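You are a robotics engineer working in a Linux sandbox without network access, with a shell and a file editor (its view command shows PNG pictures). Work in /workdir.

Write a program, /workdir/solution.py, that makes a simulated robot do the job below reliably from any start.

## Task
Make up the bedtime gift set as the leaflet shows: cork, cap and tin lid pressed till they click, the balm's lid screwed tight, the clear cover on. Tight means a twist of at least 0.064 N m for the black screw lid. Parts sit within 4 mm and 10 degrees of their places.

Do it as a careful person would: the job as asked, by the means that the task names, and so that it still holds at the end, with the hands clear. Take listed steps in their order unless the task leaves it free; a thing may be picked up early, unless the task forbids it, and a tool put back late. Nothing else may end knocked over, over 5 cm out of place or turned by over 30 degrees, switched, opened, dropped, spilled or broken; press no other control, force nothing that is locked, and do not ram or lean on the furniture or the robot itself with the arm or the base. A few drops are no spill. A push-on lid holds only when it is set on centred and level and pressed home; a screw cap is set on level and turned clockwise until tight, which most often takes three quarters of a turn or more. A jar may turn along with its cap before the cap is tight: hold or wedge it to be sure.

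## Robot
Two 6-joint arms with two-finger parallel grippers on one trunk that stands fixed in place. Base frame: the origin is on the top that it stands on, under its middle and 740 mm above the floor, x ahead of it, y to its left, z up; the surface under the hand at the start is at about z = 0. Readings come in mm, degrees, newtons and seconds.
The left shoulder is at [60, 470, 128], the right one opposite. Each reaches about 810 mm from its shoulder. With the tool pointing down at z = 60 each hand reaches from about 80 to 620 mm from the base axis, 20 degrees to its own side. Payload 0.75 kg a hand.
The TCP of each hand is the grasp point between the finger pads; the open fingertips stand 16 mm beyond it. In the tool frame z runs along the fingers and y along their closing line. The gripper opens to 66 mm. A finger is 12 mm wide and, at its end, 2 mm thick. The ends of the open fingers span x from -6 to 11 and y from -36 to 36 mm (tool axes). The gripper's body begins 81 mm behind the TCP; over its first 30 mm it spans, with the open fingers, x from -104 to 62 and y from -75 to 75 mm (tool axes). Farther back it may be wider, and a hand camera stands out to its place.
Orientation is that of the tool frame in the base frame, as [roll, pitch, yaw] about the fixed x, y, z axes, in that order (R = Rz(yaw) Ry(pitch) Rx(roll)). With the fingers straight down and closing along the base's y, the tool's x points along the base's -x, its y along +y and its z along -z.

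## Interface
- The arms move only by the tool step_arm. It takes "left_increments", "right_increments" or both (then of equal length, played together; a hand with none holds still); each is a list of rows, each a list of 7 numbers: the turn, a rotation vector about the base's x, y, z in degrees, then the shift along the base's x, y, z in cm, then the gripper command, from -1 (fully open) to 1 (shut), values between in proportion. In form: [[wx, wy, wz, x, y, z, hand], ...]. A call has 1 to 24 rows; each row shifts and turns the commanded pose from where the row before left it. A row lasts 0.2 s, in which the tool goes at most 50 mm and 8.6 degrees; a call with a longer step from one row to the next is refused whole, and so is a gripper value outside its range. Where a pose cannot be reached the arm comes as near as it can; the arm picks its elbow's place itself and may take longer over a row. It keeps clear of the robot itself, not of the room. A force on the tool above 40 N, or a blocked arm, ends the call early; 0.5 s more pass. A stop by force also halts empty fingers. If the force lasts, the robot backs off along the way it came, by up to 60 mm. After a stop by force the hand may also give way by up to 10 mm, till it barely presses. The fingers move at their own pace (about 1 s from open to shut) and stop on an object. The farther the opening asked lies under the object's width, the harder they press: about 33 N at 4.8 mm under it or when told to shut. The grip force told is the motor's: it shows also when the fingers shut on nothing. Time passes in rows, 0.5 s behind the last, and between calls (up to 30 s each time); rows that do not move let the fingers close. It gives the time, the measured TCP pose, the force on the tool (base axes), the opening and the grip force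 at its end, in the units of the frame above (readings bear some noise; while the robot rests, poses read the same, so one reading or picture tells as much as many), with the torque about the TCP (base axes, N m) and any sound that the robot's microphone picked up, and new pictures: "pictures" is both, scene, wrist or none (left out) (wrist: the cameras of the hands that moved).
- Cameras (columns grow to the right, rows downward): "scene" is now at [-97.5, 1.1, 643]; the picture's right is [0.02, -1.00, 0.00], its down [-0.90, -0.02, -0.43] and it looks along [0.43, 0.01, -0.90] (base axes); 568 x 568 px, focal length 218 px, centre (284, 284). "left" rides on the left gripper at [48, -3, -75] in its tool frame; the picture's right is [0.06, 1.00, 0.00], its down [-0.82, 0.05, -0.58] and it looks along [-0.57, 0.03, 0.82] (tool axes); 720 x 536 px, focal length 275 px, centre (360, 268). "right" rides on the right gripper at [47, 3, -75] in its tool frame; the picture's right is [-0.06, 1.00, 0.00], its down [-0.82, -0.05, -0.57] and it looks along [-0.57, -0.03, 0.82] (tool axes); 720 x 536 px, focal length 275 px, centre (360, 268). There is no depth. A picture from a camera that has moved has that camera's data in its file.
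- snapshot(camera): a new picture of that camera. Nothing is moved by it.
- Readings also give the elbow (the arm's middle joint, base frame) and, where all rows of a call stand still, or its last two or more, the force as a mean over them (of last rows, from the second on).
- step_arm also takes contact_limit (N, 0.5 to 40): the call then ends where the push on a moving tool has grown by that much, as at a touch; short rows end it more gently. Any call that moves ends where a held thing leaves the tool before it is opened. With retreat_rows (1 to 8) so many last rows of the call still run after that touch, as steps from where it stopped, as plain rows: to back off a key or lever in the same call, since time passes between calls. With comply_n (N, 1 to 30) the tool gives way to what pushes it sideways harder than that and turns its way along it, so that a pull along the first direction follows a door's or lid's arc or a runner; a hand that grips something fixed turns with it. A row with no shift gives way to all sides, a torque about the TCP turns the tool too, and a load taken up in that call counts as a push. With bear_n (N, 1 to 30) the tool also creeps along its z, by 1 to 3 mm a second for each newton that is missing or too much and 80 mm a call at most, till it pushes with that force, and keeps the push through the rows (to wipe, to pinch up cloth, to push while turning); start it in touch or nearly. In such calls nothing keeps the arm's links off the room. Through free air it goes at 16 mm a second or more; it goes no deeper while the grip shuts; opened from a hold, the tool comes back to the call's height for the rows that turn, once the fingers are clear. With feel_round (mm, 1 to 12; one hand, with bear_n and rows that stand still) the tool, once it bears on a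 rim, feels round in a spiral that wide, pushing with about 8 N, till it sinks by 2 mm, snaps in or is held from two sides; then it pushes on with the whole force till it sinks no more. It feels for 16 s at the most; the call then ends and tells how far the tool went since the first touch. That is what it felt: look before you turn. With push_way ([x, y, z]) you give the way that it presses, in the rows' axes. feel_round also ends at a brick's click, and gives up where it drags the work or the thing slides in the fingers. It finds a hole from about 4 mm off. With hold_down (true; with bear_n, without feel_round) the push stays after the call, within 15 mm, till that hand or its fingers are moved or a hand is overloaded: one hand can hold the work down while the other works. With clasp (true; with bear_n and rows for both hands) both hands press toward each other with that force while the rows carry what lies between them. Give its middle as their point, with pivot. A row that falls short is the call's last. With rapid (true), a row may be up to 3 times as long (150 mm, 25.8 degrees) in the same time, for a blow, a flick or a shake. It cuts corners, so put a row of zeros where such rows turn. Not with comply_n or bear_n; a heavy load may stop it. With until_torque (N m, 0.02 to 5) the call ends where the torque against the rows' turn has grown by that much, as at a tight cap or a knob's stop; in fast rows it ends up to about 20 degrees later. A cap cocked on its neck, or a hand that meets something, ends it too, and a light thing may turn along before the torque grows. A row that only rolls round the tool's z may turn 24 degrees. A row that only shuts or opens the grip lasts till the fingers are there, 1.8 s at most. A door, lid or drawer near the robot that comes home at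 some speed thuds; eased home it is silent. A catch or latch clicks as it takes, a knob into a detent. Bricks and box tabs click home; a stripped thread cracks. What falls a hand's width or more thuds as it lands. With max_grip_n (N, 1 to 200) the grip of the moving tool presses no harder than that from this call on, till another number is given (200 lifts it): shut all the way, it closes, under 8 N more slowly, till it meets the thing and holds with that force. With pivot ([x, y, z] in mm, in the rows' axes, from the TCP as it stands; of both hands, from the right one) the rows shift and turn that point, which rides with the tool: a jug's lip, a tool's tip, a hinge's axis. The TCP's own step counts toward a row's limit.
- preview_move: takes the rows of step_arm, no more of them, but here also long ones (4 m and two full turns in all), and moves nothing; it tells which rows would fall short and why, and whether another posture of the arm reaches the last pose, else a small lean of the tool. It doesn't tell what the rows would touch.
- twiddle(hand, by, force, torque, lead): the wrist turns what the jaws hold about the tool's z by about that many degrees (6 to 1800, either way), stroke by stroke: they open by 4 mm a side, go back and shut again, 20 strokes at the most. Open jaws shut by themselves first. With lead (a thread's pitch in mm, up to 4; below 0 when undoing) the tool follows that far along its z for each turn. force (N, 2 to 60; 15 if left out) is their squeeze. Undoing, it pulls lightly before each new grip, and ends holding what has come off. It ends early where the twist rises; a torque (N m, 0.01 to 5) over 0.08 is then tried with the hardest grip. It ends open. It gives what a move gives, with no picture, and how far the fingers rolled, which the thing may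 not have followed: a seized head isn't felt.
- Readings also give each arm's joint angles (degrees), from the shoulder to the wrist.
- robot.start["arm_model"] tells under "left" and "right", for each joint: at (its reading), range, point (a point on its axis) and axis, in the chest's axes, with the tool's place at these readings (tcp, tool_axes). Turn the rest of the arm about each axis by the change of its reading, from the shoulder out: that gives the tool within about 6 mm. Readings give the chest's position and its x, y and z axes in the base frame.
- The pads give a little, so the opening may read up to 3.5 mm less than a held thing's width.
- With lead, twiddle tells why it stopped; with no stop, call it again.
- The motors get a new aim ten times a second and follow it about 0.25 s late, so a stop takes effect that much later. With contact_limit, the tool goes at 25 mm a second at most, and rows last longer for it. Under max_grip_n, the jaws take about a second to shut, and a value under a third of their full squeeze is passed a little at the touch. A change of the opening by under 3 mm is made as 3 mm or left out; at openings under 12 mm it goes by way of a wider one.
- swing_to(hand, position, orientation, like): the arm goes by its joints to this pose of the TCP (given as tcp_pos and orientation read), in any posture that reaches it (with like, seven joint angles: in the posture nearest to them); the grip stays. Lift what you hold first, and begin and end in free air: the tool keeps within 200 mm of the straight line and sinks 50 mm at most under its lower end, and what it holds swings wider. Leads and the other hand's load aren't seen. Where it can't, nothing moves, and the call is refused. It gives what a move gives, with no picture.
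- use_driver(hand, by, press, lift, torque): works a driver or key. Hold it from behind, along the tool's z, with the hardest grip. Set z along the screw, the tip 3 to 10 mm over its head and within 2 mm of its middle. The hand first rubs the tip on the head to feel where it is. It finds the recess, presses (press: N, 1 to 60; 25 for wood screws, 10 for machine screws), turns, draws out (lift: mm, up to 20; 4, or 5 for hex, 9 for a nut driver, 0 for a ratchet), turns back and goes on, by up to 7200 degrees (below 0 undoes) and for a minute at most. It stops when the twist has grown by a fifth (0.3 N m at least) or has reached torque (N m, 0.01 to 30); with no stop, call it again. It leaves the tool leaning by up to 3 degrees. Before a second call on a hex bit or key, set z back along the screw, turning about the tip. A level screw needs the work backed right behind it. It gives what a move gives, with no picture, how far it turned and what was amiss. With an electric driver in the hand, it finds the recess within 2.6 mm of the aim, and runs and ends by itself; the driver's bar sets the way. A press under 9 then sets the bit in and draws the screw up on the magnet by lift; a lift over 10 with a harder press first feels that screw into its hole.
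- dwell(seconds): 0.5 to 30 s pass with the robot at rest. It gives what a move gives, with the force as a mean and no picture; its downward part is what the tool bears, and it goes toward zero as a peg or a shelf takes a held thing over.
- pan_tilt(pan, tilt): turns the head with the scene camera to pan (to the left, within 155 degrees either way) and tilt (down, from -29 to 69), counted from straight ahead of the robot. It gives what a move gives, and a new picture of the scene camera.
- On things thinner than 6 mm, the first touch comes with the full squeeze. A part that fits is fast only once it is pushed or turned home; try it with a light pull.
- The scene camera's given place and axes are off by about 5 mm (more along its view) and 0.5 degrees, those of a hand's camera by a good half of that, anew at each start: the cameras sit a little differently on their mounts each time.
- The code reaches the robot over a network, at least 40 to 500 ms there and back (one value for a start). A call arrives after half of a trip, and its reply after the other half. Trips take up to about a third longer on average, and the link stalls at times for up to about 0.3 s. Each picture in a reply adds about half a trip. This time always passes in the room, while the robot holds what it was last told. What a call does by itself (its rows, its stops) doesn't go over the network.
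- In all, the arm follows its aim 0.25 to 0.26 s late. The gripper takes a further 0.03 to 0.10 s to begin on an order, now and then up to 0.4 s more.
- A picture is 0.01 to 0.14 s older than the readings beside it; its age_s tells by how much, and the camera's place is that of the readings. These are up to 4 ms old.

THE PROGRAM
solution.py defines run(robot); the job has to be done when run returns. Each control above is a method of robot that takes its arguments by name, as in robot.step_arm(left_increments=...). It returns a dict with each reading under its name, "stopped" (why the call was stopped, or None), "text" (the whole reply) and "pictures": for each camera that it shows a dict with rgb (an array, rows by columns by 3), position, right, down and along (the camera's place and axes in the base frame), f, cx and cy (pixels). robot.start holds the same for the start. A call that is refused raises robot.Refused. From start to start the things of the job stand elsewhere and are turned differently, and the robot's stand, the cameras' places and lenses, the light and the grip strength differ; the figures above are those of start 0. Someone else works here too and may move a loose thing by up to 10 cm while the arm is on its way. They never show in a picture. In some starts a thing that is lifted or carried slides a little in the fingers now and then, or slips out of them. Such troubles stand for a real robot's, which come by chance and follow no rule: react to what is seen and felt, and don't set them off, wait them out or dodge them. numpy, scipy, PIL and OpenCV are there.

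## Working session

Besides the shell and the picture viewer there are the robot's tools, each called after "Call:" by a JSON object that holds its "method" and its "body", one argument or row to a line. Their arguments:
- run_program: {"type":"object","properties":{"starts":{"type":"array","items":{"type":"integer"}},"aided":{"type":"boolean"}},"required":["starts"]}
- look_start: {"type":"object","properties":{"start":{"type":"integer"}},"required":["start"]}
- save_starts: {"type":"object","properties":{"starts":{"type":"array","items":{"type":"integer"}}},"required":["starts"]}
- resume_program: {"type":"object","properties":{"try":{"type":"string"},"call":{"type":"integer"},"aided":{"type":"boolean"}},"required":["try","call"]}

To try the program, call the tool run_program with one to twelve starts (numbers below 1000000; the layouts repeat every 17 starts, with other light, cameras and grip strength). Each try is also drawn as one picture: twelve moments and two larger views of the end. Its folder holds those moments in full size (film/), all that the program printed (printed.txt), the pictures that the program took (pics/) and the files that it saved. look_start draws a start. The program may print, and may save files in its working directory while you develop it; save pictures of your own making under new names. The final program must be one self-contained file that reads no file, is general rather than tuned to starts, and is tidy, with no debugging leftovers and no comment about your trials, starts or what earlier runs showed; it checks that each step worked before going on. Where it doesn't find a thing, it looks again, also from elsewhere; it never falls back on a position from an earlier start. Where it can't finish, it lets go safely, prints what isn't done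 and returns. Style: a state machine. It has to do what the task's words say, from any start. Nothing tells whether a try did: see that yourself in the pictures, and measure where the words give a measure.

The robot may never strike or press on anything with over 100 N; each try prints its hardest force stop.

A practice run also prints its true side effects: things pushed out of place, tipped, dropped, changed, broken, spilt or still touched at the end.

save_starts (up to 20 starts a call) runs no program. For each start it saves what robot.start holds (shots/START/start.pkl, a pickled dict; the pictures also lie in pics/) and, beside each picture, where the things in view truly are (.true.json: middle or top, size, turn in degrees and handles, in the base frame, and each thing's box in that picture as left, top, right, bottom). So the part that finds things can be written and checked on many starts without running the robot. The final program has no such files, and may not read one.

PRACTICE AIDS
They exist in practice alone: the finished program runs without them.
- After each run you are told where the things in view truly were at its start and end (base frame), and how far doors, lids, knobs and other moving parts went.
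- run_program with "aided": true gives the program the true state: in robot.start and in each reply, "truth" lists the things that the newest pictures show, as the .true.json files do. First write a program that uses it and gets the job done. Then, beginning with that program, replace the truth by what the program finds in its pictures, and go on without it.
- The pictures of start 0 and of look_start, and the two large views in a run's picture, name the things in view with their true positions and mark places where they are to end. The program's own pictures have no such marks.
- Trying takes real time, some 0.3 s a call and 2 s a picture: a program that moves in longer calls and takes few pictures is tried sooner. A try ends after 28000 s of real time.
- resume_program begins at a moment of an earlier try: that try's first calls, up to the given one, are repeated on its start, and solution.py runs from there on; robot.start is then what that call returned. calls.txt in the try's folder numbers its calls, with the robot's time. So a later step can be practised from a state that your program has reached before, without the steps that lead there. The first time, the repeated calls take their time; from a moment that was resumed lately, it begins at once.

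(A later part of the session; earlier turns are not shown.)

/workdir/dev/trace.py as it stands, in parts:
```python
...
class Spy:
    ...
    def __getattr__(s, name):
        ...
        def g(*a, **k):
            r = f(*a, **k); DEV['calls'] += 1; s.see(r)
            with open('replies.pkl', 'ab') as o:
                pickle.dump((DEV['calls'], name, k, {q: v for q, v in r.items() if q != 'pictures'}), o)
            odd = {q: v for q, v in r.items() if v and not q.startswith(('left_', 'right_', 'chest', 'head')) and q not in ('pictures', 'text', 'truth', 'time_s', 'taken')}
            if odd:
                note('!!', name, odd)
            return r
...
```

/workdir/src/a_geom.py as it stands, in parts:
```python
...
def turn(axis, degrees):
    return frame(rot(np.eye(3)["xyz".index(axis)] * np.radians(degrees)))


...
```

```bash
cd /workdir && sed -i "s/not q.startswith(('left_', 'right_', 'chest', 'head'))/not q.startswith(('left', 'right', 'chest', 'head'))/" dev/trace.py && cat > dev/lg.sh <<'E'
#!/bin/bash
# lg.sh run from to [exclude regex]
awk -v a=$2 -v b=$3 '$1>=a && $1<=b' /workdir/runs/$1/log.txt | grep -v "joints allow a turn[^}]*\]}$" | grep -Ev "${4:-XXXX}" | sed -E 's/ +/ /g; s/\[ /[/g; s/ \]/]/g' | cut -c1-${W:-200}
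E
chmod +x dev/lg.sh; grep "joints allow" runs/009_start0/log.txt | grep -v "{\"[a-z]* joints allow a turn about the tool's z of\": \[[-0-9., ]*\]}$" | cut -c1-250; dev/lg.sh 009_start0 87 150 'fit (goods|box|foam) .*ok|hover|grip err'
```

```text
104   222 !! step_arm {"right joints allow a turn about the tool's z of": [200.0, -140.0], 'heard': 'snap'}
107   227 !! step_arm {'stopped': 'stopped in row 1 (right hand): the force on the tool passed its limit at 45 N (the readings are from after the stop); the commanded pose is now the measured one', "right joints allow a turn about the tool's z of": [
108   229 !! step_arm {"right joints allow a turn about the tool's z of": [200.0, -140.0], 'stops so far': '1, the hardest at 45 N'}
109   232 !! step_arm {"right joints allow a turn about the tool's z of": [200.0, -140.0], 'stops so far': '1, the hardest at 45 N'}
110   233 !! step_arm {"right joints allow a turn about the tool's z of": [200.0, -140.0], 'stops so far': '1, the hardest at 45 N'}
111   235 !! step_arm {"right joints allow a turn about the tool's z of": [200.0, -140.0], 'stops so far': '1, the hardest at 45 N'}
112   240 !! step_arm {"right joints allow a turn about the tool's z of": [170.0, -180.0], 'stops so far': '1, the hardest at 45 N'}
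113   243 !! step_arm {"right joints allow a turn about the tool's z of": [170.0, -180.0], 'stops so far': '1, the hardest at 45 N'}
114   244 !! step_arm {"right joints allow a turn about the tool's z of": [170.0, -180.0], 'stops so far': '1, the hardest at 45 N'}
115   245 !! step_arm {"right joints allow a turn about the tool's z of": [170.0, -170.0], 'stops so far': '1, the hardest at 45 N'}
116   247 !! step_arm {"right joints allow a turn about the tool's z of": [170.0, -170.0], 'stops so far': '1, the hardest at 45 N'}
117   248 !! step_arm {"right joints allow a turn about the tool's z of": [170.0, -170.0], 'stops so far': '1, the hardest at 45 N'}
118   250 !! step_arm {"right joints allow a turn about the tool's z of": [170.0, -170.0], 'stops so far': '1, the hardest at 45 N'}
119   252 !! step_arm {"right joints allow a turn about the tool's z of": [170.0, -180.0], 'stops so far': '1, the hardest at 45 N'}
120   255 !! step_arm {"right joints allow a turn about the tool's z of": [180.0, -170.0], 'stops so far': '1, the hardest at 45 N'}
121   257 !! step_arm {"right joints allow a turn about the tool's z of": [180.0, -170.0], 'stops so far': '1, the hardest at 45 N'}
122   259 !! step_arm {"right joints allow a turn about the tool's z of": [180.0, -170.0], 'stops so far': '1, the hardest at 45 N'}
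123   261 !! step_arm {"right joints allow a turn about the tool's z of": [180.0, -170.0], 'stops so far': '1, the hardest at 45 N'}
124   264 !! step_arm {"right joints allow a turn about the tool's z of": [180.0, -170.0], 'stops so far': '1, the hardest at 45 N'}
125   266 !! step_arm {"right joints allow a turn about the tool's z of": [180.0, -170.0], 'stops so far': '1, the hardest at 45 N'}
126   268 !! step_arm {"right joints allow a turn about the tool's z of": [180.0, -170.0], 'stops so far': '1, the hardest at 45 N'}
127   270 !! step_arm {'stopped': 'stopped in row 3 (right hand): the force on the tool passed its limit at 44 N (the readings are from after the stop); the commanded pose is now the measured one', "right joints allow a turn about the tool's z of": [
128   272 !! step_arm {"right joints allow a turn about the tool's z of": [180.0, -170.0], 'stops so far': '2, the hardest at 45 N'}
129   275 !! step_arm {"right joints allow a turn about the tool's z of": [180.0, -170.0], 'stops so far': '2, the hardest at 45 N'}
130   276 !! step_arm {"right joints allow a turn about the tool's z of": [180.0, -170.0], 'stops so far': '2, the hardest at 45 N'}
131   278 !! step_arm {"right joints allow a turn about the tool's z of": [180.0, -170.0], 'stops so far': '2, the hardest at 45 N'}
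132   284 !! step_arm {"right joints allow a turn about the tool's z of": [180.0, -170.0], 'stops so far': '2, the hardest at 45 N'}
133   286 !! step_arm {"right joints allow a turn about the tool's z of": [40.0, -20.0], 'stops so far': '2, the hardest at 45 N'}
134   287 !! step_arm {"right joints allow a turn about the tool's z of": [50.0, -20.0], 'stops so far': '2, the hardest at 45 N'}
135   289 !! step_arm {"right joints allow a turn about the tool's z of": [50.0, -30.0], 'stops so far': '2, the hardest at 45 N'}
136   290 !! step_arm {"right joints allow a turn about the tool's z of": [60.0, -30.0], 'stops so far': '2, the hardest at 45 N'}
137   292 !! step_arm {"right joints allow a turn about the tool's z of": [180.0, -160.0], 'stops so far': '2, the hardest at 45 N'}
138   293 !! step_arm {"right joints allow a turn about the tool's z of": [180.0, -160.0], 'stops so far': '2, the hardest at 45 N'}
139   295 !! step_arm {"right joints allow a turn about the tool's z of": [50.0, -30.0], 'stops so far': '2, the hardest at 45 N'}
 87 185 fit candle tin ok s0.62 n189 u2 [-0.14 0.34 -0.16 -0.12 1.17 0.18]
 87 185 RESULT candle tin [-0.2 0.29 -0.14 -0.34 1.09 0.19] ([352.0, -133.0, 30.0], -79.0, 0, [6.0, 54.0]) box ([309.0, -77.0, 17.0], -79.0, 0, [0.0, 34.0])
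 87 185 CHECKPOINT tin lid
 87 185 plan tin lid cost 4.37 yaw -9.08 86.32 lean 0.00 spin 75.00 stretch 0.78
 88 189 fit tin lid ok s0.92 n79 u41 [1.9 0.68 -2.73 -0.58 -0.17 0.11]
 89 191 fit tin lid ok s0.92 n114 u8 [0.65 -0.48 0.54 0.11 0.05 0.17]
 94 198 closed 50.80 of 52 force 33.20 hand moved [-0.97 2.42 -0.31 -0.29 -0.09 -0.29]
 94 198 fit tin lid ok s0.93 n108 u1 [-0.76 -0.65 -0.11 0.1 0.64 0.1]
 94 198 in hand vs plan [-1.09 0.32 1.47 0.52 -0.4 1.02]
 95 200 fit tin lid ok s0.70 n161 u0 [0.04 -0.02 -0.11 -0.25 -0.19 0.14]
 95 200 in hand vs plan [-1.11 0.25 1.37 0.27 -0.21 1.15] width 50.80 ([308.0, -264.0, 52.0], 81.0, 1, [45.0, 58.0])
 95 200 CHECKPOINT held
 96 205 fit candle tin ok s0.64 n51 u7 [-0.26 0.19 -0.13 0.64 -0.26 0.12]
 96 205 fit tin lid ok s0.65 n164 u2 [-0.05 0.07 0.01 0.52 -0.21 0.35]
 97 207 fit candle tin BAD s0.00 n0 u0 [0. 0. 0. 0. 0. 0.]
 97 207 fit tin lid ok s0.59 n163 u1 [0. 0.02 0.08 0.25 0.04 0.25]
100 212 entered? [0.72 -0.53 2.48 0.46 0.26 -0.38] entry 6.70 [0.9, 2.5, 11.0]
100 212 fit candle tin BAD s0.00 n0 u0 [0. 0. 0. 0. 0. 0.]
100 212 fit tin lid ok s0.78 n175 u3 wide [-1.18 0.25 2.62 -0.24 -7.29 1.95]
100 212 seen [0.53 -1.79 4.96 7.76 -0.48 1.31]
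101 215 down [0.76 -0.42 0.3 0.25 -0.71 -0.05] [-0.2, 0.2, 16.3]
101 215 fit candle tin BAD s0.00 n0 u0 [0. 0. 0. 0. 0. 0.]
101 215 fit tin lid ok s0.71 n178 u4 [0.15 -0.07 0.21 -0.44 0.18 -0.05]
101 215 seen [0.63 -0.27 0.62 0.09 -1.13 -0.11] ([352.0, -134.0, 53.0], 175.0, 0, [47.0, 59.0])
102 218 press 5 [0.69 -0.21 0.34 0.41 -0.87 -0.54] [1.3, 0.2, 16.8] ([352.0, -134.0, 53.0], 175.0, 0, [47.0, 59.0])
103 220 press 10 [-0.92 -1.8 -9.24 -0.21 -0.2 -0.9] [4.1, 3.9, 21.0] ([351.0, -135.0, 53.0], 177.0, 0, [47.0, 59.0])
104 222 !! step_arm {"right joints allow a turn about the tool's z of": [200.0, -140.0], 'heard': 'snap'}
104 222 press 16 [-1.1 -1.98 -10.5 0.01 0.08 -0.93] [-0.2, -3.0, 32.2] ([351.0, -135.0, 52.0], 177.0, 0, [46.0, 58.0])
105 224 press 22 [-1.68 -3.5 -19.5 -0.33 0.63 -1.16] [9.0, 5.2, 33.0] ([350.0, -135.0, 52.0], 177.0, 0, [46.0, 58.0])
106 226 press 28 [-3. -5.34 -26.57 -0.78 1.08 -1.3] [5.5, 0.8, 35.2] ([349.0, -135.0, 52.0], 178.0, 0, [46.0, 58.0])
107 227 !! step_arm {'stopped': 'stopped in row 1 (right hand): the force on the tool passed its limit at 45 N (the readings are from after the stop); the commanded pose is now the measured one', "rig
107 227 press 34 [-3.56 -5.12 -25.25 -0.78 0.88 -1.48] [-1.4, 0.5, 6.6] ([349.0, -134.0, 54.0], 178.0, 0, [48.0, 60.0])
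107 227 time_s: 227.1 | left_tcp_pos: [338.0, 403.5, 265.0] | left_orientation: [179.5, -2.4, 163.2] | left_force: [-0.4, -0.3, -0.3] | left_wrist_torque: [-0.02, -0.01, 0.02] | left_grip_width: 35.4 
108 229 !! step_arm {"right joints allow a turn about the tool's z of": [200.0, -140.0], 'stops so far': '1, the hardest at 45 N'}
108 229 eased [-2.05 -3.57 -20.28 -0.33 0.43 -1.43]
108 229 fit foam BAD s0.42 n114 u22 [0.06 0.36 0.02 -0.11 0.02 -0.24]
108 229 fit candle tin BAD s0.14 n308 u5 [-0.19 -0.13 -0.14 0.17 -0.15 -0.01]
108 229 fit tin lid ok s0.42 n36 u4 wide [4.22 -2.82 -1.75 -7.27 -5.74 1.94]
108 229 seen [1.55 0.88 -22.05 4.97 -7.24 0.32]
109 232 !! step_arm {"right joints allow a turn about the tool's z of": [200.0, -140.0], 'stops so far': '1, the hardest at 45 N'}
110 233 !! step_arm {"right joints allow a turn about the tool's z of": [200.0, -140.0], 'stops so far': '1, the hardest at 45 N'}
111 235 !! step_arm {"right joints allow a turn about the tool's z of": [200.0, -140.0], 'stops so far': '1, the hardest at 45 N'}
111 235 fit candle tin BAD s0.00 n0 u0 [0. 0. 0. 0. 0. 0.]
111 235 fit tin lid ok s0.82 n130 u6 [0.86 1.02 -0.23 -1.05 -0.04 0.47]
111 235 RESULT tin lid [-0.9 0.83 -0.19 0.02 -0.93 0.34] ([356.0, -133.0, 52.0], -180.0, 0, [46.0, 58.0]) box ([312.0, -79.0, 17.0], -78.0, 0, [0.0, 34.0])
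111 235 CHECKPOINT spray cap
111 235 plan spray cap cost 4.01 yaw 36.00 57.26 lean 0.00 spin 0.00 stretch 0.88
112 240 !! step_arm {"right joints allow a turn about the tool's z of": [170.0, -180.0], 'stops so far': '1, the hardest at 45 N'}
112 240 fit spray cap ok s0.95 n45 u6 [2.42 -2.44 0.52 0.15 0.1 0.16]
113 243 !! step_arm {"right joints allow a turn about the tool's z of": [170.0, -180.0], 'stops so far': '1, the hardest at 45 N'}
113 243 fit spray cap ok s0.86 n69 u4 [-0.06 -0.8 0.13 0.14 0.08 0.01]
114 244 !! step_arm {"right joints allow a turn about the tool's z of": [170.0, -180.0], 'stops so far': '1, the hardest at 45 N'}
115 245 !! step_arm {"right joints allow a turn about the tool's z of": [170.0, -170.0], 'stops so far': '1, the hardest at 45 N'}
116 247 !! step_arm {"right joints allow a turn about the tool's z of": [170.0, -170.0], 'stops so far': '1, the hardest at 45 N'}
117 248 !! step_arm {"right joints allow a turn about the tool's z of": [170.0, -170.0], 'stops so far': '1, the hardest at 45 N'}
118 250 !! step_arm {"right joints allow a turn about the tool's z of": [170.0, -170.0], 'stops so far': '1, the hardest at 45 N'}
118 250 closed 23.50 of 25 force 33.30 hand moved [-0.73 0.19 -0.52 -0.1 -0.19 0.]
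118 250 fit spray cap ok s0.74 n55 u11 [1.11 -0.55 -1.64 -0.59 2.11 -0.31]
118 250 in hand vs plan [0.9 0.84 -0.48 1.31 -1.62 -0.16]
119 252 !! step_arm {"right joints allow a turn about the tool's z of": [170.0, -180.0], 'stops so far': '1, the hardest at 45 N'}
119 252 fit spray cap ok s0.79 n80 u1 [-0.37 0.1 -0. 0.09 1.38 -0.27]
119 252 in hand vs plan [1.12 1. -0.5 2.34 -2.54 -0.43] width 23.50 ([236.0, -314.0, 61.0], 81.0, 1, [48.0, 74.0])
119 252 CHECKPOINT held
120 255 !! step_arm {"right joints allow a turn about the tool's z of": [180.0, -170.0], 'stops so far': '1, the hardest at 45 N'}
120 255 fit mist bottle ok s0.74 n32 u2 [-0.31 -0.04 0.3 0.12 -0.01 1.21]
120 255 fit spray cap ok s0.78 n87 u2 [-0.02 -0.03 -0.09 0.3 -0.31 0.4]
121 257 !! step_arm {"right joints allow a turn about the tool's z of": [180.0, -170.0], 'stops so far': '1, the hardest at 45 N'}
121 257 fit mist bottle ok s0.65 n35 u1 [-0.11 -0.09 0. 0.04 0.03 -0.16]
121 257 fit spray cap ok s0.79 n87 u1 [-0.05 -0. -0.07 0.09 -0.06 0.24]
122 259 !! step_arm {"right joints allow a turn about the tool's z of": [180.0, -170.0], 'stops so far': '1, the hardest at 45 N'}
123 261 !! step_arm {"right joints allow a turn about the tool's z of": [180.0, -170.0], 'stops so far': '1, the hardest at 45 N'}
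123 261 entered? [0.65 0.24 0.09 -0.39 0.03 0.25] entry 10 [2.8, 5.5, 18.4]
123 261 fit mist bottle ok s0.67 n34 u3 [-0.15 -0.19 0.06 -0.07 -0.05 -0.03]
123 261 fit spray cap ok s0.72 n66 u1 [0.05 -0.05 -0.02 -0.16 -0.18 0.21]
123 261 seen [0.66 0.41 0.1 -0.4 -0.1 0.38]
124 264 !! step_arm {"right joints allow a turn about the tool's z of": [180.0, -170.0], 'stops so far': '1, the hardest at 45 N'}
124 264 down [1.98 2.11 -1.66 0.98 -0.32 -0.06] [5.0, 8.1, 26.1]
124 264 fit mist bottle ok s0.61 n35 u6 [0.21 0.12 -0.15 -0.08 0.03 -0.49]
124 264 fit spray cap ok s0.78 n94 u1 wide [-0.79 -0.65 2.11 -2.58 1.75 -3.1]
124 264 seen [1.23 0.92 0.52 -1.95 0.73 -2.73] ([347.0, -68.0, 88.0], 103.0, 2, [75.0, 101.0])
125 266 !! step_arm {"right joints allow a turn about the tool's z of": [180.0, -170.0], 'stops so far': '1, the hardest at 45 N'}
125 266 press 5 [1.1 0.84 0.01 -1.9 0.82 -2.72] [2.3, 2.5, 26.1] ([347.0, -68.0, 88.0], 103.0, 2, [75.0, 101.0])
126 268 !! step_arm {"right joints allow a turn about the tool's z of": [180.0, -170.0], 'stops so far': '1, the hardest at 45 N'}
126 268 press 10 [-0.04 0.19 -6.36 -2.14 1.64 -2.8] [4.1, 4.8, 36.1] ([346.0, -68.0, 88.0], 103.0, 1, [75.0, 101.0])
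127 270 !! step_arm {'stopped': 'stopped in row 3 (right hand): the force on the tool passed its limit at 44 N (the readings are from after the stop); the commanded pose is now the measured one', "rig
127 270 press 16 [0.02 0.22 -5.65 -2.1 1.5 -2.8] [2.0, 0.3, 4.2] ([346.0, -69.0, 89.0], 103.0, 2, [76.0, 102.0])
127 270 time_s: 269.9 | left_tcp_pos: [338.0, 403.5, 265.0] | left_orientation: [179.5, -2.4, 163.2] | left_force: [-0.4, -0.3, 0.2] | left_wrist_torque: [0.04, 0.01, 0.01] | left_grip_width: 35.4 | l
128 272 !! step_arm {"right joints allow a turn about the tool's z of": [180.0, -170.0], 'stops so far': '2, the hardest at 45 N'}
128 272 eased [0.08 0.69 -5.81 -1.6 1.79 -2.88]
128 272 fit mist bottle ok s0.59 n31 u1 [-0. 0.05 -0. -0.07 -0.01 -0.7]
128 272 fit spray cap ok s0.77 n101 u4 wide [-0.1 0.03 6.27 0.13 -0.29 -0.04]
128 272 seen [0.43 0.87 0.34 -1.33 1.52 -2.29]
129 275 !! step_arm {"right joints allow a turn about the tool's z of": [180.0, -170.0], 'stops so far': '2, the hardest at 45 N'}
130 276 !! step_arm {"right joints allow a turn about the tool's z of": [180.0, -170.0], 'stops so far': '2, the hardest at 45 N'}
131 278 !! step_arm {"right joints allow a turn about the tool's z of": [180.0, -170.0], 'stops so far': '2, the hardest at 45 N'}
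131 278 fit mist bottle ok s0.73 n28 u2 [0.05 0.07 -0.02 -0.09 0.03 -0.55]
131 278 fit spray cap ok s0.85 n81 u13 [0.41 -0.02 1.78 1.1 -0.25 0.14]
131 278 RESULT spray cap [0.44 0.12 1.51 1.09 0.02 0.08] ([347.0, -69.0, 89.0], 101.0, 0, [76.0, 101.0]) box ([312.0, -79.0, 17.0], -78.0, 0, [0.0, 34.0])
131 278 CHECKPOINT cork
131 278 plan cork cost 5.19 yaw 21.00 -31.93 lean 0.00 spin -75.00 stretch 0.92
132 284 !! step_arm {"right joints allow a turn about the tool's z of": [180.0, -170.0], 'stops so far': '2, the hardest at 45 N'}
132 284 fit cork ok s0.95 n88 u12 [4.23 -1.86 -1.56 0.1 -0.25 -0.]
133 286 !! step_arm {"right joints allow a turn about the tool's z of": [40.0, -20.0], 'stops so far': '2, the hardest at 45 N'}
133 286 fit cork ok s0.84 n119 u6 [0.72 -0.63 -0.47 0.01 0.01 0.04]
134 287 !! step_arm {"right joints allow a turn about the tool's z of": [50.0, -20.0], 'stops so far': '2, the hardest at 45 N'}
135 289 !! step_arm {"right joints allow a turn about the tool's z of": [50.0, -30.0], 'stops so far': '2, the hardest at 45 N'}
136 290 !! step_arm {"right joints allow a turn about the tool's z of": [60.0, -30.0], 'stops so far': '2, the hardest at 45 N'}
137 292 !! step_arm {"right joints allow a turn about the tool's z of": [180.0, -160.0], 'stops so far': '2, the hardest at 45 N'}
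138 293 !! step_arm {"right joints allow a turn about the tool's z of": [180.0, -160.0], 'stops so far': '2, the hardest at 45 N'}
138 293 closed 22.60 of 36 force 32.50 hand moved [-1.02 0.23 -0.4 -0.09 -0.09 -0.3]
139 295 !! step_arm {"right joints allow a turn about the tool's z of": [50.0, -30.0], 'stops so far': '2, the hardest at 45 N'}
139 295 TROUBLE cork missed
```

```bash
cd /workdir && cat > dev/lg.sh <<'E'
#!/bin/bash
# lg.sh run from to [exclude regex]
awk -v a=$2 -v b=$3 '$1>=a && $1<=b' /workdir/runs/$1/log.txt | sed -E "s/\"[a-z]* joints allow a turn about the tool's z of\": \[[-0-9., ]*\],? ?//; s/'stops so far': '[^']*',? ?//; s/\(the readings are from.*//" | grep -v '{}$' | grep -Ev "${4:-XXXX}" | sed -E 's/ +/ /g; s/\[ /[/g; s/ \]/]/g' | cut -c1-${W:-170}
E
sed -i "s/'time_s', 'taken')}/'time_s', 'taken', 'stops so far')}/" dev/trace.py
dev/lg.sh 009_start0 132 140 'fit (goods|box)'; ls runs/009_start0/pics | tail -8; cat dev/mont.py
```

```text
132 284 fit cork ok s0.95 n88 u12 [4.23 -1.86 -1.56 0.1 -0.25 -0.]
133 286 fit cork ok s0.84 n119 u6 [0.72 -0.63 -0.47 0.01 0.01 0.04]
133 286 grip err [6.2 1.37 -2.09 0.06 -0.61 0.07]
134 287 grip err [3.13 1.1 2.39 0.12 -0.58 0.13]
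135 289 grip err [1.73 1.18 1.67 0.14 -0.35 0.12]
138 293 closed 22.60 of 36 force 32.50 hand moved [-1.02 0.23 -0.4 -0.09 -0.09 -0.3]
139 295 TROUBLE cork missed
164_right.json
164_right.png
165_right.json
165_right.png
170_right.json
170_right.png
171_right.json
171_right.png
import sys,numpy as np
from PIL import Image,ImageDraw
# usage: mont.py out cols crop(l,t,r,b|-) scale gamma files...
out,cols,crop,sc,gam=sys.argv[1:6]; cols=int(cols); sc=float(sc); gam=float(gam)
ims=[]
for f in sys.argv[6:]:
    im=Image.open(f).convert('RGB')
    if crop!='-': im=im.crop(tuple(map(int,crop.split(','))))
    im=im.resize((int(im.width*sc),int(im.height*sc)),Image.LANCZOS)
    if gam!=1: im=Image.fromarray((255*(np.array(im)/255.)**gam).astype(np.uint8))
    ImageDraw.Draw(im).text((3,3),f.split('/')[-1],fill=(0,255,255))
    ims.append(im)
w=max(i.width for i in ims);h=max(i.height for i in ims)
W=Image.new('RGB',(w*cols,h*((len(ims)+cols-1)//cols)))
for i,im in enumerate(ims): W.paste(im,((i%cols)*w,(i//cols)*h))
W.save(out)
```

```bash
cd /workdir && python3 dev/mont.py tmp/a.png 2 160,60,560,400 1.5 0.8 runs/009_start0/pics/{164,165,170,171}_right.png; for s in 1 13; do dev/lg.sh 009_start$s 0 200 | grep -A12 "CHECKPOINT cork" | grep -v "fit goods"; done
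```

```text
131 248 CHECKPOINT cork
131 248 plan cork cost 11.03 yaw 22.00 56.18 lean 28.00 spin 60.00 stretch 0.91
132 254 fit cork ok s0.89 n85 u12 [2.25 -1.96 -1.26 0.2 -0.09 0.07]
133 255 !! step_arm {'right hand out of reach, approached as far as the arm can': "row 3 (row 3: the arm would meet the robot's body; short by 4.0 mm and 0.0 degrees)", }
133 255 fit cork ok s0.87 n86 u7 [0.58 -0.62 -0.61 -0.01 0.03 -0.]
133 255 grip err [9. -5.72 -18.57 -1.46 -0.31 1.24]
134 256 !! step_arm {'right hand out of reach, approached as far as the arm can': "row 1 (row 1: the arm would meet the robot's body; short by 24.0 mm and 3.0 degrees)", 
134 256 grip err [9.09 -5.7 -18.17 -1.54 -0.34 1.29]
135 257 !! step_arm {'right hand out of reach, approached as far as the arm can': "row 1 (row 1: the arm would meet the robot's body; short by 24.0 mm and 4.0 degrees)", 
135 257 grip err [9.49 -5.26 -17.25 -1.53 -0.34 1.29]
136 258 !! step_arm {'right hand out of reach, approached as far as the arm can': "row 1 (row 1: the arm would meet the robot's body; short by 26.0 mm and 6.0 degrees)", 
138 261 closed 0.00 of 36 force 26.20 hand moved [1.65 0.08 0.95 -0.08 0.5 0.01]
132 232 CHECKPOINT cork
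132 232 plan cork cost 11.05 yaw -17.00 71.52 lean 28.00 spin 75.00 stretch 0.89
133 237 fit cork ok s0.90 n87 u6 [1.06 0.27 -1.2 0.18 -0.14 -0.02]
134 239 !! step_arm {'right hand out of reach, approached as far as the arm can': "row 4 (row 4: the arm would meet the robot's body; short by 7.0 mm and 1.0 degrees)", }
134 239 fit cork ok s0.83 n92 u4 [0.75 0.06 0.41 -0.02 -0.06 -0.]
134 239 grip err [3.05 -3.76 -12.84 0.94 1.61 -1.18]
135 240 !! step_arm {'right hand out of reach, approached as far as the arm can': "row 1 (row 1: the arm would meet the robot's body; short by 13.0 mm and 3.0 degrees)", 
135 240 grip err [3.51 -3.51 -12.38 0.91 1.54 -1.28]
136 241 !! step_arm {'right hand out of reach, approached as far as the arm can': "row 1 (row 1: the arm would meet the robot's body; short by 13.0 mm and 3.0 degrees)", 
136 241 grip err [3.63 -3.39 -12.16 1. 1.5 -1.23]
137 241 !! step_arm {'right hand out of reach, approached as far as the arm can': "row 1 (row 1: the arm would meet the robot's body; short by 13.0 mm and 3.0 degrees)", 
139 244 closed 0.00 of 36 force 24.70 hand moved [0.09 -0.27 0.6 0.01 -0.01 0.18]
```

View /workdir/tmp/a.png

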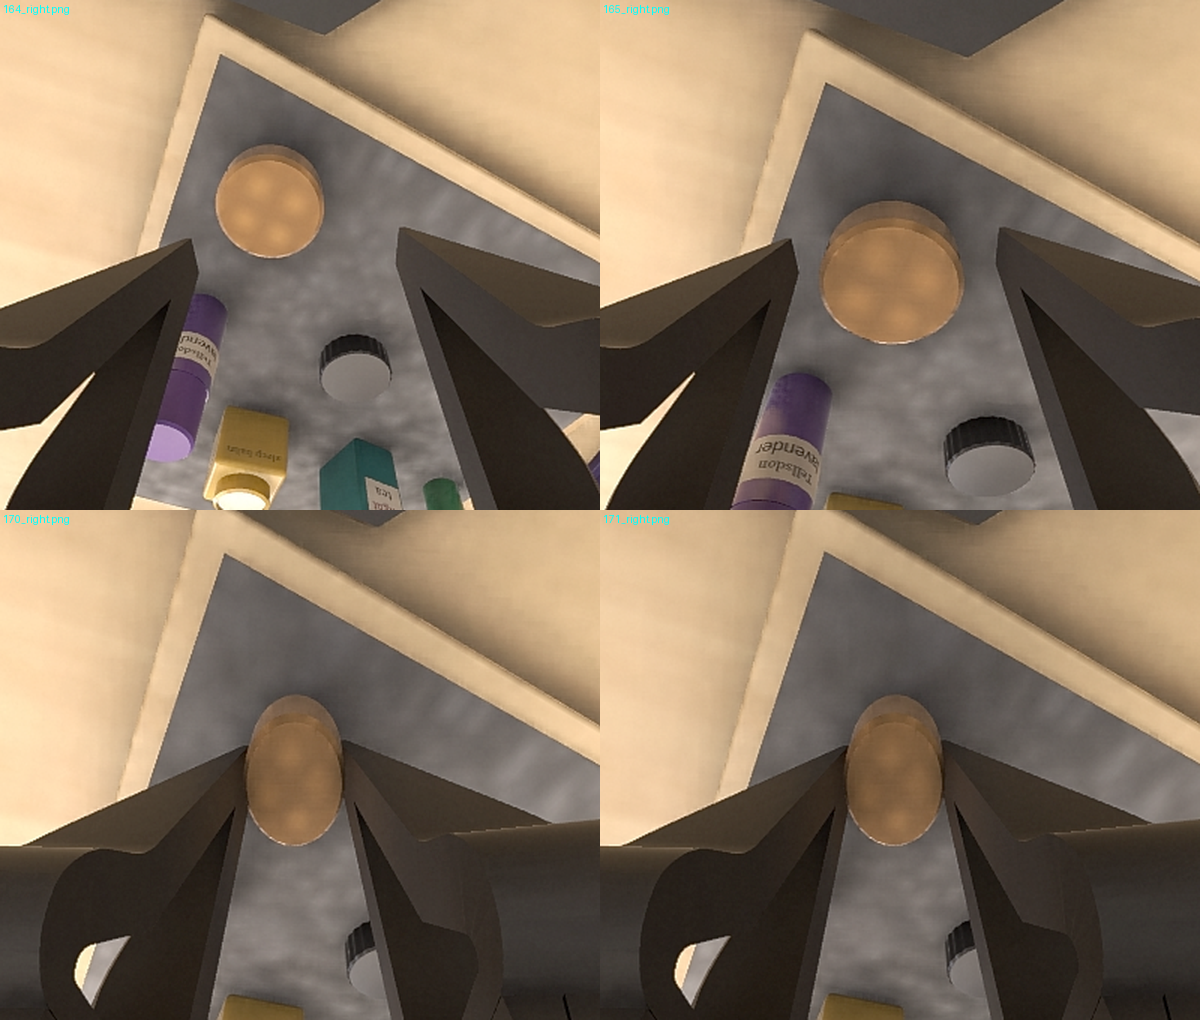

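```bash
cd /workdir
ls runs/009_start0/v0[01]* runs/009_start0/v02*; python3 dev/mont.py tmp/a.png 2 - 0.5 1 runs/009_start0/{v004_7,v011_8,v014_*,v022_*}.jpg
```

```text
runs/009_start0/v000_1.jpg
runs/009_start0/v000_2.jpg
runs/009_start0/v000_3.jpg
runs/009_start0/v001_4.jpg
runs/009_start0/v002_5.jpg
runs/009_start0/v003_6.jpg
runs/009_start0/v004_7.jpg
runs/009_start0/v011_8.jpg
runs/009_start0/v012_9.jpg
runs/009_start0/v013_0.jpg
runs/009_start0/v014_1.jpg
runs/009_start0/v021_2.jpg
runs/009_start0/v022_3.jpg
runs/009_start0/v025_4.jpg
runs/009_start0/v025_5.jpg
runs/009_start0/v027_6.jpg
runs/009_start0/v028_7.jpg
```

View /workdir/tmp/a.png

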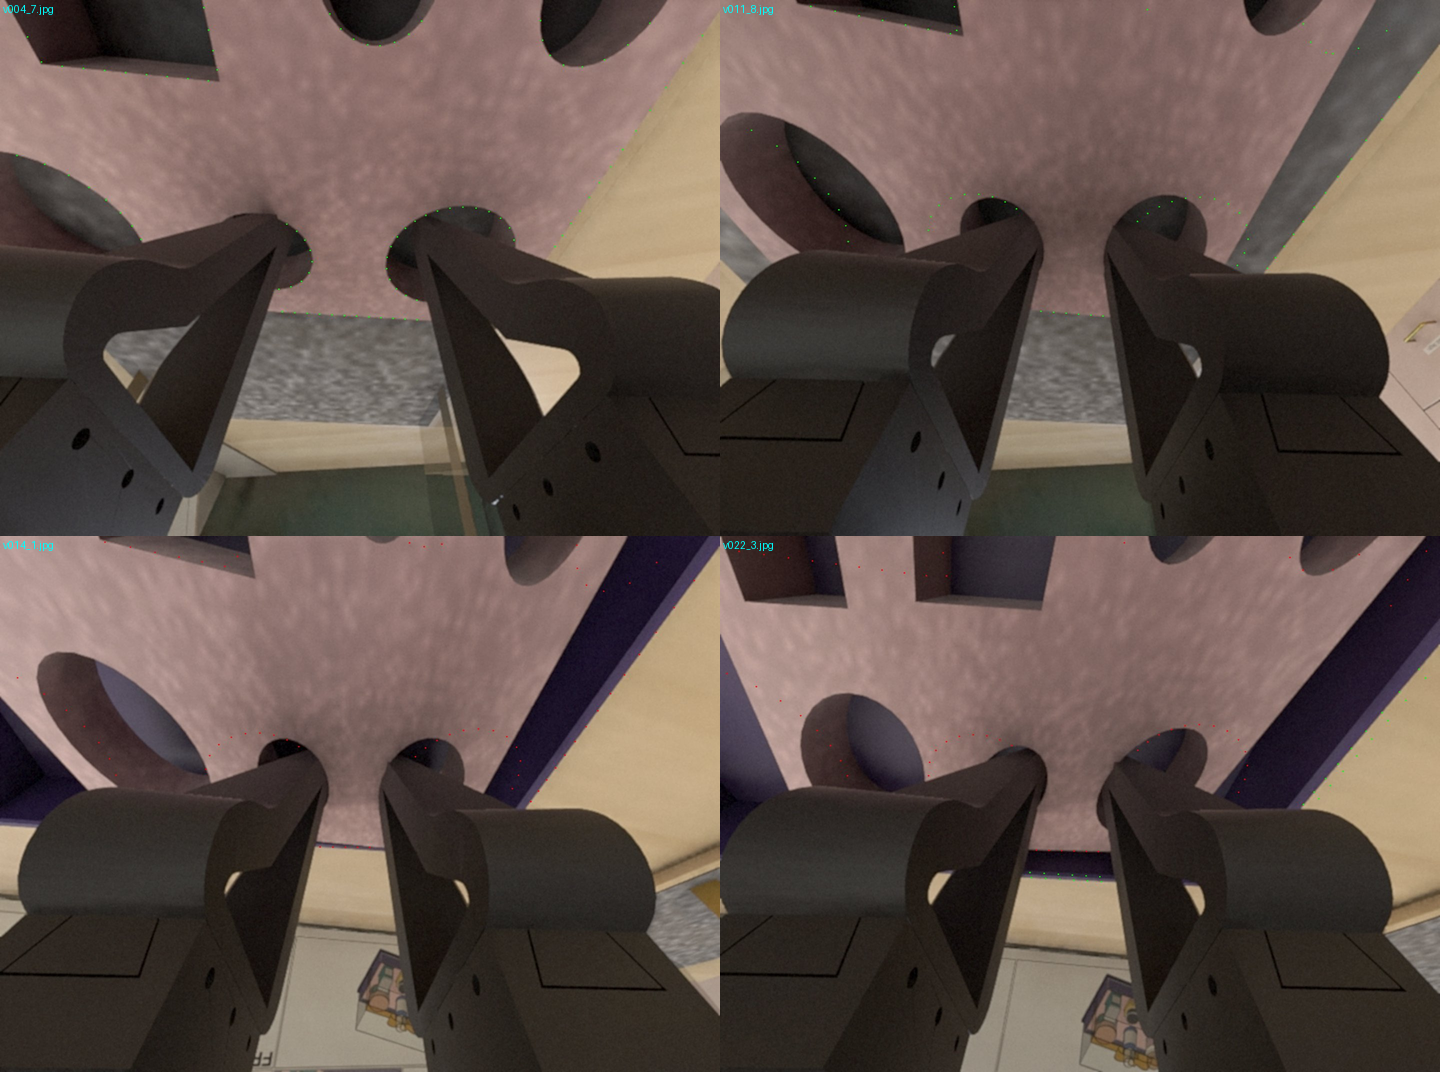

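```bash
cd /workdir && for s in 0 1 2 13; do echo == $s; dev/lg.sh 009_start$s 0 200 | grep -E "heard|closed|stopped"|cut -c1-120; done; dev/lg.sh 009_start1 85 131 'fit (goods|box|foam)|grip err|in hand|CHECKPOINT held|time_s'
```

```text
== 0
 11 24 closed 18.60 of 26 force 9.50 hand moved [-2.6 -0.18 -0.02 0.17 -0.19 -0.31]
 33 71 closed 40.90 of 42 force 18.80 hand moved [-0.02 0.29 -0.5 0.01 0.2 -0.19]
 54 116 closed 31.00 of 32 force 18.80 hand moved [1.05 -0.77 0.04 -0.19 0.02 -0.2]
 73 158 closed 48.70 of 50 force 18.20 hand moved [-0.17 0.61 -0.42 -0.1 -0.1 0.]
 94 198 closed 50.80 of 52 force 33.20 hand moved [-0.97 2.42 -0.31 -0.29 -0.09 -0.29]
104 222 !! step_arm {'heard': 'snap'}
107 227 !! step_arm {'stopped': 'stopped in row 1 (right hand): the force on the tool passed its limit at 45 N 
118 250 closed 23.50 of 25 force 33.30 hand moved [-0.73 0.19 -0.52 -0.1 -0.19 0.]
127 270 !! step_arm {'stopped': 'stopped in row 3 (right hand): the force on the tool passed its limit at 44 N 
138 293 closed 22.60 of 36 force 32.50 hand moved [-1.02 0.23 -0.4 -0.09 -0.09 -0.3]
== 1
 12 23 closed 18.70 of 26 force 9.20 hand moved [-2.93 -0.23 -0.47 0.14 -0.42 -0.38]
 34 66 closed 41.00 of 42 force 17.00 hand moved [-0.31 -1.17 -0.42 0.4 -0.02 -0.]
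 49 100 closed 30.80 of 32 force 19.80 hand moved [0.3 1.36 1.06 -0.02 -0. -0.1]
 68 137 closed 48.80 of 50 force 18.90 hand moved [0.14 0.02 -0.1 -0. -0. 0.1]
 86 170 closed 50.70 of 52 force 32.60 hand moved [-0.02 1.92 -0.49 -0.4 -0.09 0.3]
 98 191 !! step_arm {'heard': 'snap'}
100 194 !! step_arm {'stopped': 'stopped in row 5 (right hand): the force on the tool passed its limit at 40 N 
111 213 closed 23.80 of 25 force 32.20 hand moved [-1.24 -0.06 -0.52 -0.03 -0.1 -0.1]
127 240 !! step_arm {'stopped': 'stopped in row 2 (right hand): the force on the tool passed its limit at 40 N 
138 261 closed 0.00 of 36 force 26.20 hand moved [1.65 0.08 0.95 -0.08 0.5 0.01]
== 2
 13 27 closed 17.30 of 26 force 9.80 hand moved [-1.2 -1.32 -0.75 0.23 0. 0.1]
== 13
 12 22 closed 19.90 of 26 force 9.90 hand moved [-1.32 -0.03 -0.32 0.17 0.09 -0.11]
 23 40 !! step_arm {'stopped': 'stopped in row 8 (left hand): the force on the tool passed its limit at 41 N 
 34 59 closed 40.90 of 42 force 19.40 hand moved [-0.16 -1.52 -0.49 0.11 0.1 0.44]
 52 95 closed 31.10 of 32 force 18.60 hand moved [0.11 -0.43 -0.12 0.04 0.01 0.19]
 70 128 closed 48.60 of 50 force 18.50 hand moved [-1.48 -0.33 -0.22 -0.01 -0.09 0.1]
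 88 160 closed 50.80 of 52 force 33.00 hand moved [-2.03 0.93 -0.31 0.11 -0.28 0.2]
101 181 !! step_arm {'stopped': 'stopped in row 5 (right hand): the force on the tool passed its limit at 40 N 
111 198 closed 23.40 of 25 force 33.10 hand moved [0.58 -0.42 0.2 0.29 0.1 -0.]
128 226 !! step_arm {'stopped': 'stopped in row 5 (right hand): the force on the tool passed its limit at 40 N 
139 244 closed 0.00 of 36 force 24.70 hand moved [0.09 -0.27 0.6 0.01 -0.01 0.18]
 86 170 closed 50.70 of 52 force 32.60 hand moved [-0.02 1.92 -0.49 -0.4 -0.09 0.3]
 86 170 fit tin lid ok s0.95 n109 u1 [-0.66 -0.41 -0.11 -0.06 0.31 -0.07]
 87 172 fit tin lid ok s0.76 n169 u0 [0.01 -0.01 -0.09 -0.21 -0.29 -0.01]
 88 175 fit candle tin ok s0.76 n15 u1 [0.1 -0.11 0.04 -0.28 -0.21 0.28]
 88 175 fit tin lid ok s0.68 n168 u1 [-0.04 0.04 -0.01 0.24 0.03 -0.05]
 89 177 fit candle tin BAD s0.00 n0 u0 [0. 0. 0. 0. 0. 0.]
 89 177 fit tin lid ok s0.67 n170 u1 [-0.03 0.04 0.11 0.25 -0.07 0.01]
 89 177 hover [-0.88 -2.75 6.49 -0.47 0.63 0.05]
 90 178 hover [1.55 -3.15 6.5 -0.53 -0.03 0.06]
 91 179 hover [0.93 0.39 6.77 0.2 -0.37 0.17]
 92 180 hover [-0.12 1.24 6.97 0.4 -0.25 0.06]
 93 182 hover [-0.45 0.58 7.47 0.22 -0.15 0.06]
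 94 183 hover [-1.55 -0.85 7.79 -0.15 0.2 -0.25]
 96 186 entered? [0.18 -0.32 -0.62 -0.34 0.09 -0.14] entry 6.70 [0.6, 2.2, 6.8]
 96 186 fit candle tin BAD s0.00 n0 u0 [0. 0. 0. -0. 0. 0.]
 96 186 fit tin lid ok s0.77 n181 u1 wide [-1.24 0.22 2.01 0.49 -4.2 -0.28]
 96 186 seen [-0.59 -1.23 1.53 3.35 -1.88 -0.49]
 97 188 down [0.38 -0.49 0.57 0.18 -0.5 0.11] [0.4, 1.2, 15.4]
 97 188 fit candle tin BAD s0.00 n0 u0 [0. 0. 0. 0. 0. 0.]
 97 188 fit tin lid ok s0.74 n181 u0 [-0.01 -0. -0.02 0. 0.05 0.11]
 97 188 seen [0.09 -0.19 0.66 0.2 -0.52 0.21] ([314.0, -39.0, 53.0], 147.0, 0, [47.0, 59.0])
 98 191 !! step_arm {'heard': 'snap'}
 98 191 press 5 [-0.6 -0.23 -0.43 0.06 -0.55 0.22] [-3.0, -2.4, 15.9] ([314.0, -39.0, 52.0], 147.0, 0, [46.0, 58.0])
 99 192 press 10 [-0.89 -0.95 -3.63 0.06 -0.55 0.23] [4.2, 6.9, 27.5] ([314.0, -39.0, 52.0], 148.0, 0, [46.0, 58.0])
100 194 !! step_arm {'stopped': 'stopped in row 5 (right hand): the force on the tool passed its limit at 40 N 
100 194 press 16 [-1.72 -2.95 -13.17 -0.93 -0.05 0.14] [0.4, 0.7, 0.9] ([314.0, -40.0, 52.0], 148.0, 0, [46.0, 58.0])
101 196 eased [0.32 -0.58 -9.51 -0.78 -0.96 0.1]
101 196 fit candle tin BAD s0.11 n245 u0 [-0.07 -0.03 -0.01 0.05 -0.03 -0.04]
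101 196 fit tin lid BAD s0.40 n86 u0 [0.01 -0.05 -0.04 -0.03 -0.01 -0.06]
101 196 seen [0.2 -0.36 -9.25 -0.75 -0.97 0.13]
104 201 fit candle tin BAD s0.00 n0 u0 [0. 0. 0. 0. -0. 0.]
104 201 fit tin lid ok s0.86 n102 u25 [2.28 -0.34 -0.91 -2.45 1.91 -0.13]
104 201 RESULT tin lid [1.3 1.53 -0.7 -2.69 -0.82 -0.02] ([316.0, -37.0, 52.0], 147.0, 0, [46.0, 58.0]) box ([307.0, 31.0, 17.0], -110.0, 0, [0.0, 34.0])
104 201 CHECKPOINT spray cap
104 201 plan spray cap cost 6.00 yaw 37.00 55.34 lean 14.00 spin 45.00 stretch 0.90
105 204 fit spray cap ok s0.94 n68 u4 [0.8 -1.58 0.66 0.16 0.13 -0.03]
106 207 fit spray cap ok s0.77 n74 u5 [-0.11 -0.92 0.33 0.11 0.04 -0.06]
111 213 closed 23.80 of 25 force 32.20 hand moved [-1.24 -0.06 -0.52 -0.03 -0.1 -0.1]
111 213 fit spray cap ok s0.79 n56 u1 [0.09 -0.83 -0.53 0.17 -0.19 -0.07]
112 215 fit spray cap ok s0.85 n95 u0 [0.14 0.03 -0.07 0.07 -0.15 -0.35]
113 219 fit mist bottle BAD s0.26 n55 u1 [0. 0.03 0.17 0.08 -0.24 0.04]
113 219 fit spray cap ok s0.78 n91 u0 [-0.04 -0.05 0.02 -0.18 0.19 -0.32]
114 220 fit mist bottle BAD s0.25 n45 u3 [-0.42 -0.45 0.06 -0.12 0.19 -0.28]
114 220 fit spray cap ok s0.76 n95 u0 [-0.02 -0. -0.06 -0.07 0.12 0.01]
114 220 hover [2.32 -1. 9.4 -0.5 -0.07 0.02]
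115 222 hover [1.26 -0.7 9.21 0.19 0.09 0.05]
116 223 hover [0.83 -0.45 9.41 0.09 -0.08 0.1]
117 224 hover [-0.36 -0.6 9.31 -0.03 0.11 -0.37]
118 225 hover [-1.41 -0.7 9.72 -0.21 -0. -0.12]
119 226 hover [-1.81 -0.2 10.12 -0.21 -0. -0.02]
121 229 entered? [3.15 1.08 7.4 0.76 -0.14 -0.51] entry 10 [4.7, 5.0, 22.0]
121 229 fit mist bottle BAD s0.23 n51 u5 [-0.32 -0.25 0.42 0.02 -0.21 -0.16]
121 229 fit spray cap ok s0.71 n64 u1 wide [0.72 0.89 -0.35 3.47 0.63 -4.03]
121 229 seen [3.83 2.46 7.38 3.57 1.81 -4.57]
122 232 down [2.93 -0.54 -0.73 0.23 -0.4 -0.36] [1.2, -1.3, 20.8]
122 232 fit mist bottle BAD s0.23 n42 u6 [-0.45 -0.25 0.38 0. -0.14 -0.05]
122 232 fit spray cap ok s0.68 n58 u14 wide [3.54 0.07 -1.48 8.4 -20.39 -0.44]
122 232 seen [6.64 1.38 -1.96 16.58 -15.29 -0.86] ([341.0, 20.0, 94.0], 135.0, 41, [74.0, 114.0])
123 234 press 5 [0.04 -1.23 -14.27 15.65 -13.58 -0.85] [-4.7, -7.5, 18.4] ([334.0, 17.0, 82.0], 138.0, 49, [62.0, 102.0])
124 236 press 10 [-3.68 -5.81 -35.94 13.5 -12.28 -0.93] [2.5, 6.7, 20.1] ([331.0, 12.0, 62.0], 141.0, 57, [42.0, 81.0])
125 238 press 16 [-5.04 -6.01 -38.97 13.53 -11.98 -1.12] [5.1, 10.8, 29.0] ([330.0, 13.0, 60.0], 139.0, 49, [40.0, 79.0])
126 239 press 22 [-11. -11.61 -60.18 11.21 -10.42 -0.12] [4.3, 12.3, 31.4] ([325.0, 10.0, 43.0], 141.0, 14, [28.0, 59.0])
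127 240 !! step_arm {'stopped': 'stopped in row 2 (right hand): the force on the tool passed its limit at 40 N 
127 240 press 28 [-11.39 -11.59 -60.08 11.27 -10.35 0.58] [-1.4, -1.4, 2.6] ([325.0, 10.0, 43.0], 142.0, 14, [28.0, 59.0])
128 242 eased [-11.95 -11.21 -60.08 11.45 -10.43 0.57]
128 242 fit mist bottle BAD s0.25 n105 u3 [0.04 -0.01 0.48 0.05 0.01 -0.09]
128 242 fit spray cap ok s0.73 n42 u13 wide [6.78 2.47 7.11 -6.76 -1.68 -0.7]
128 242 seen [-9.28 -7. -50.7 6.06 -14.91 -1.14]
131 248 fit mist bottle BAD s0.14 n36 u12 [-0.69 -0.13 0.43 -0.15 -0.19 -0.49]
131 248 fit spray cap ok s0.50 n116 u10 wide [-5.75 1.59 -0.95 -3.25 5.97 -0.49]
131 248 RESULT spray cap [-5.72 -1.06 -1.03 -5.53 4. -0.4] ([324.0, 10.0, 39.0], 141.0, 0, [26.0, 51.0]) box ([311.0, 41.0, 17.0], -109.0, 0, [0.0, 34.0])
131 248 CHECKPOINT cork
131 248 plan cork cost 11.03 yaw 22.00 56.18 lean 28.00 spin 60.00 stretch 0.91
```

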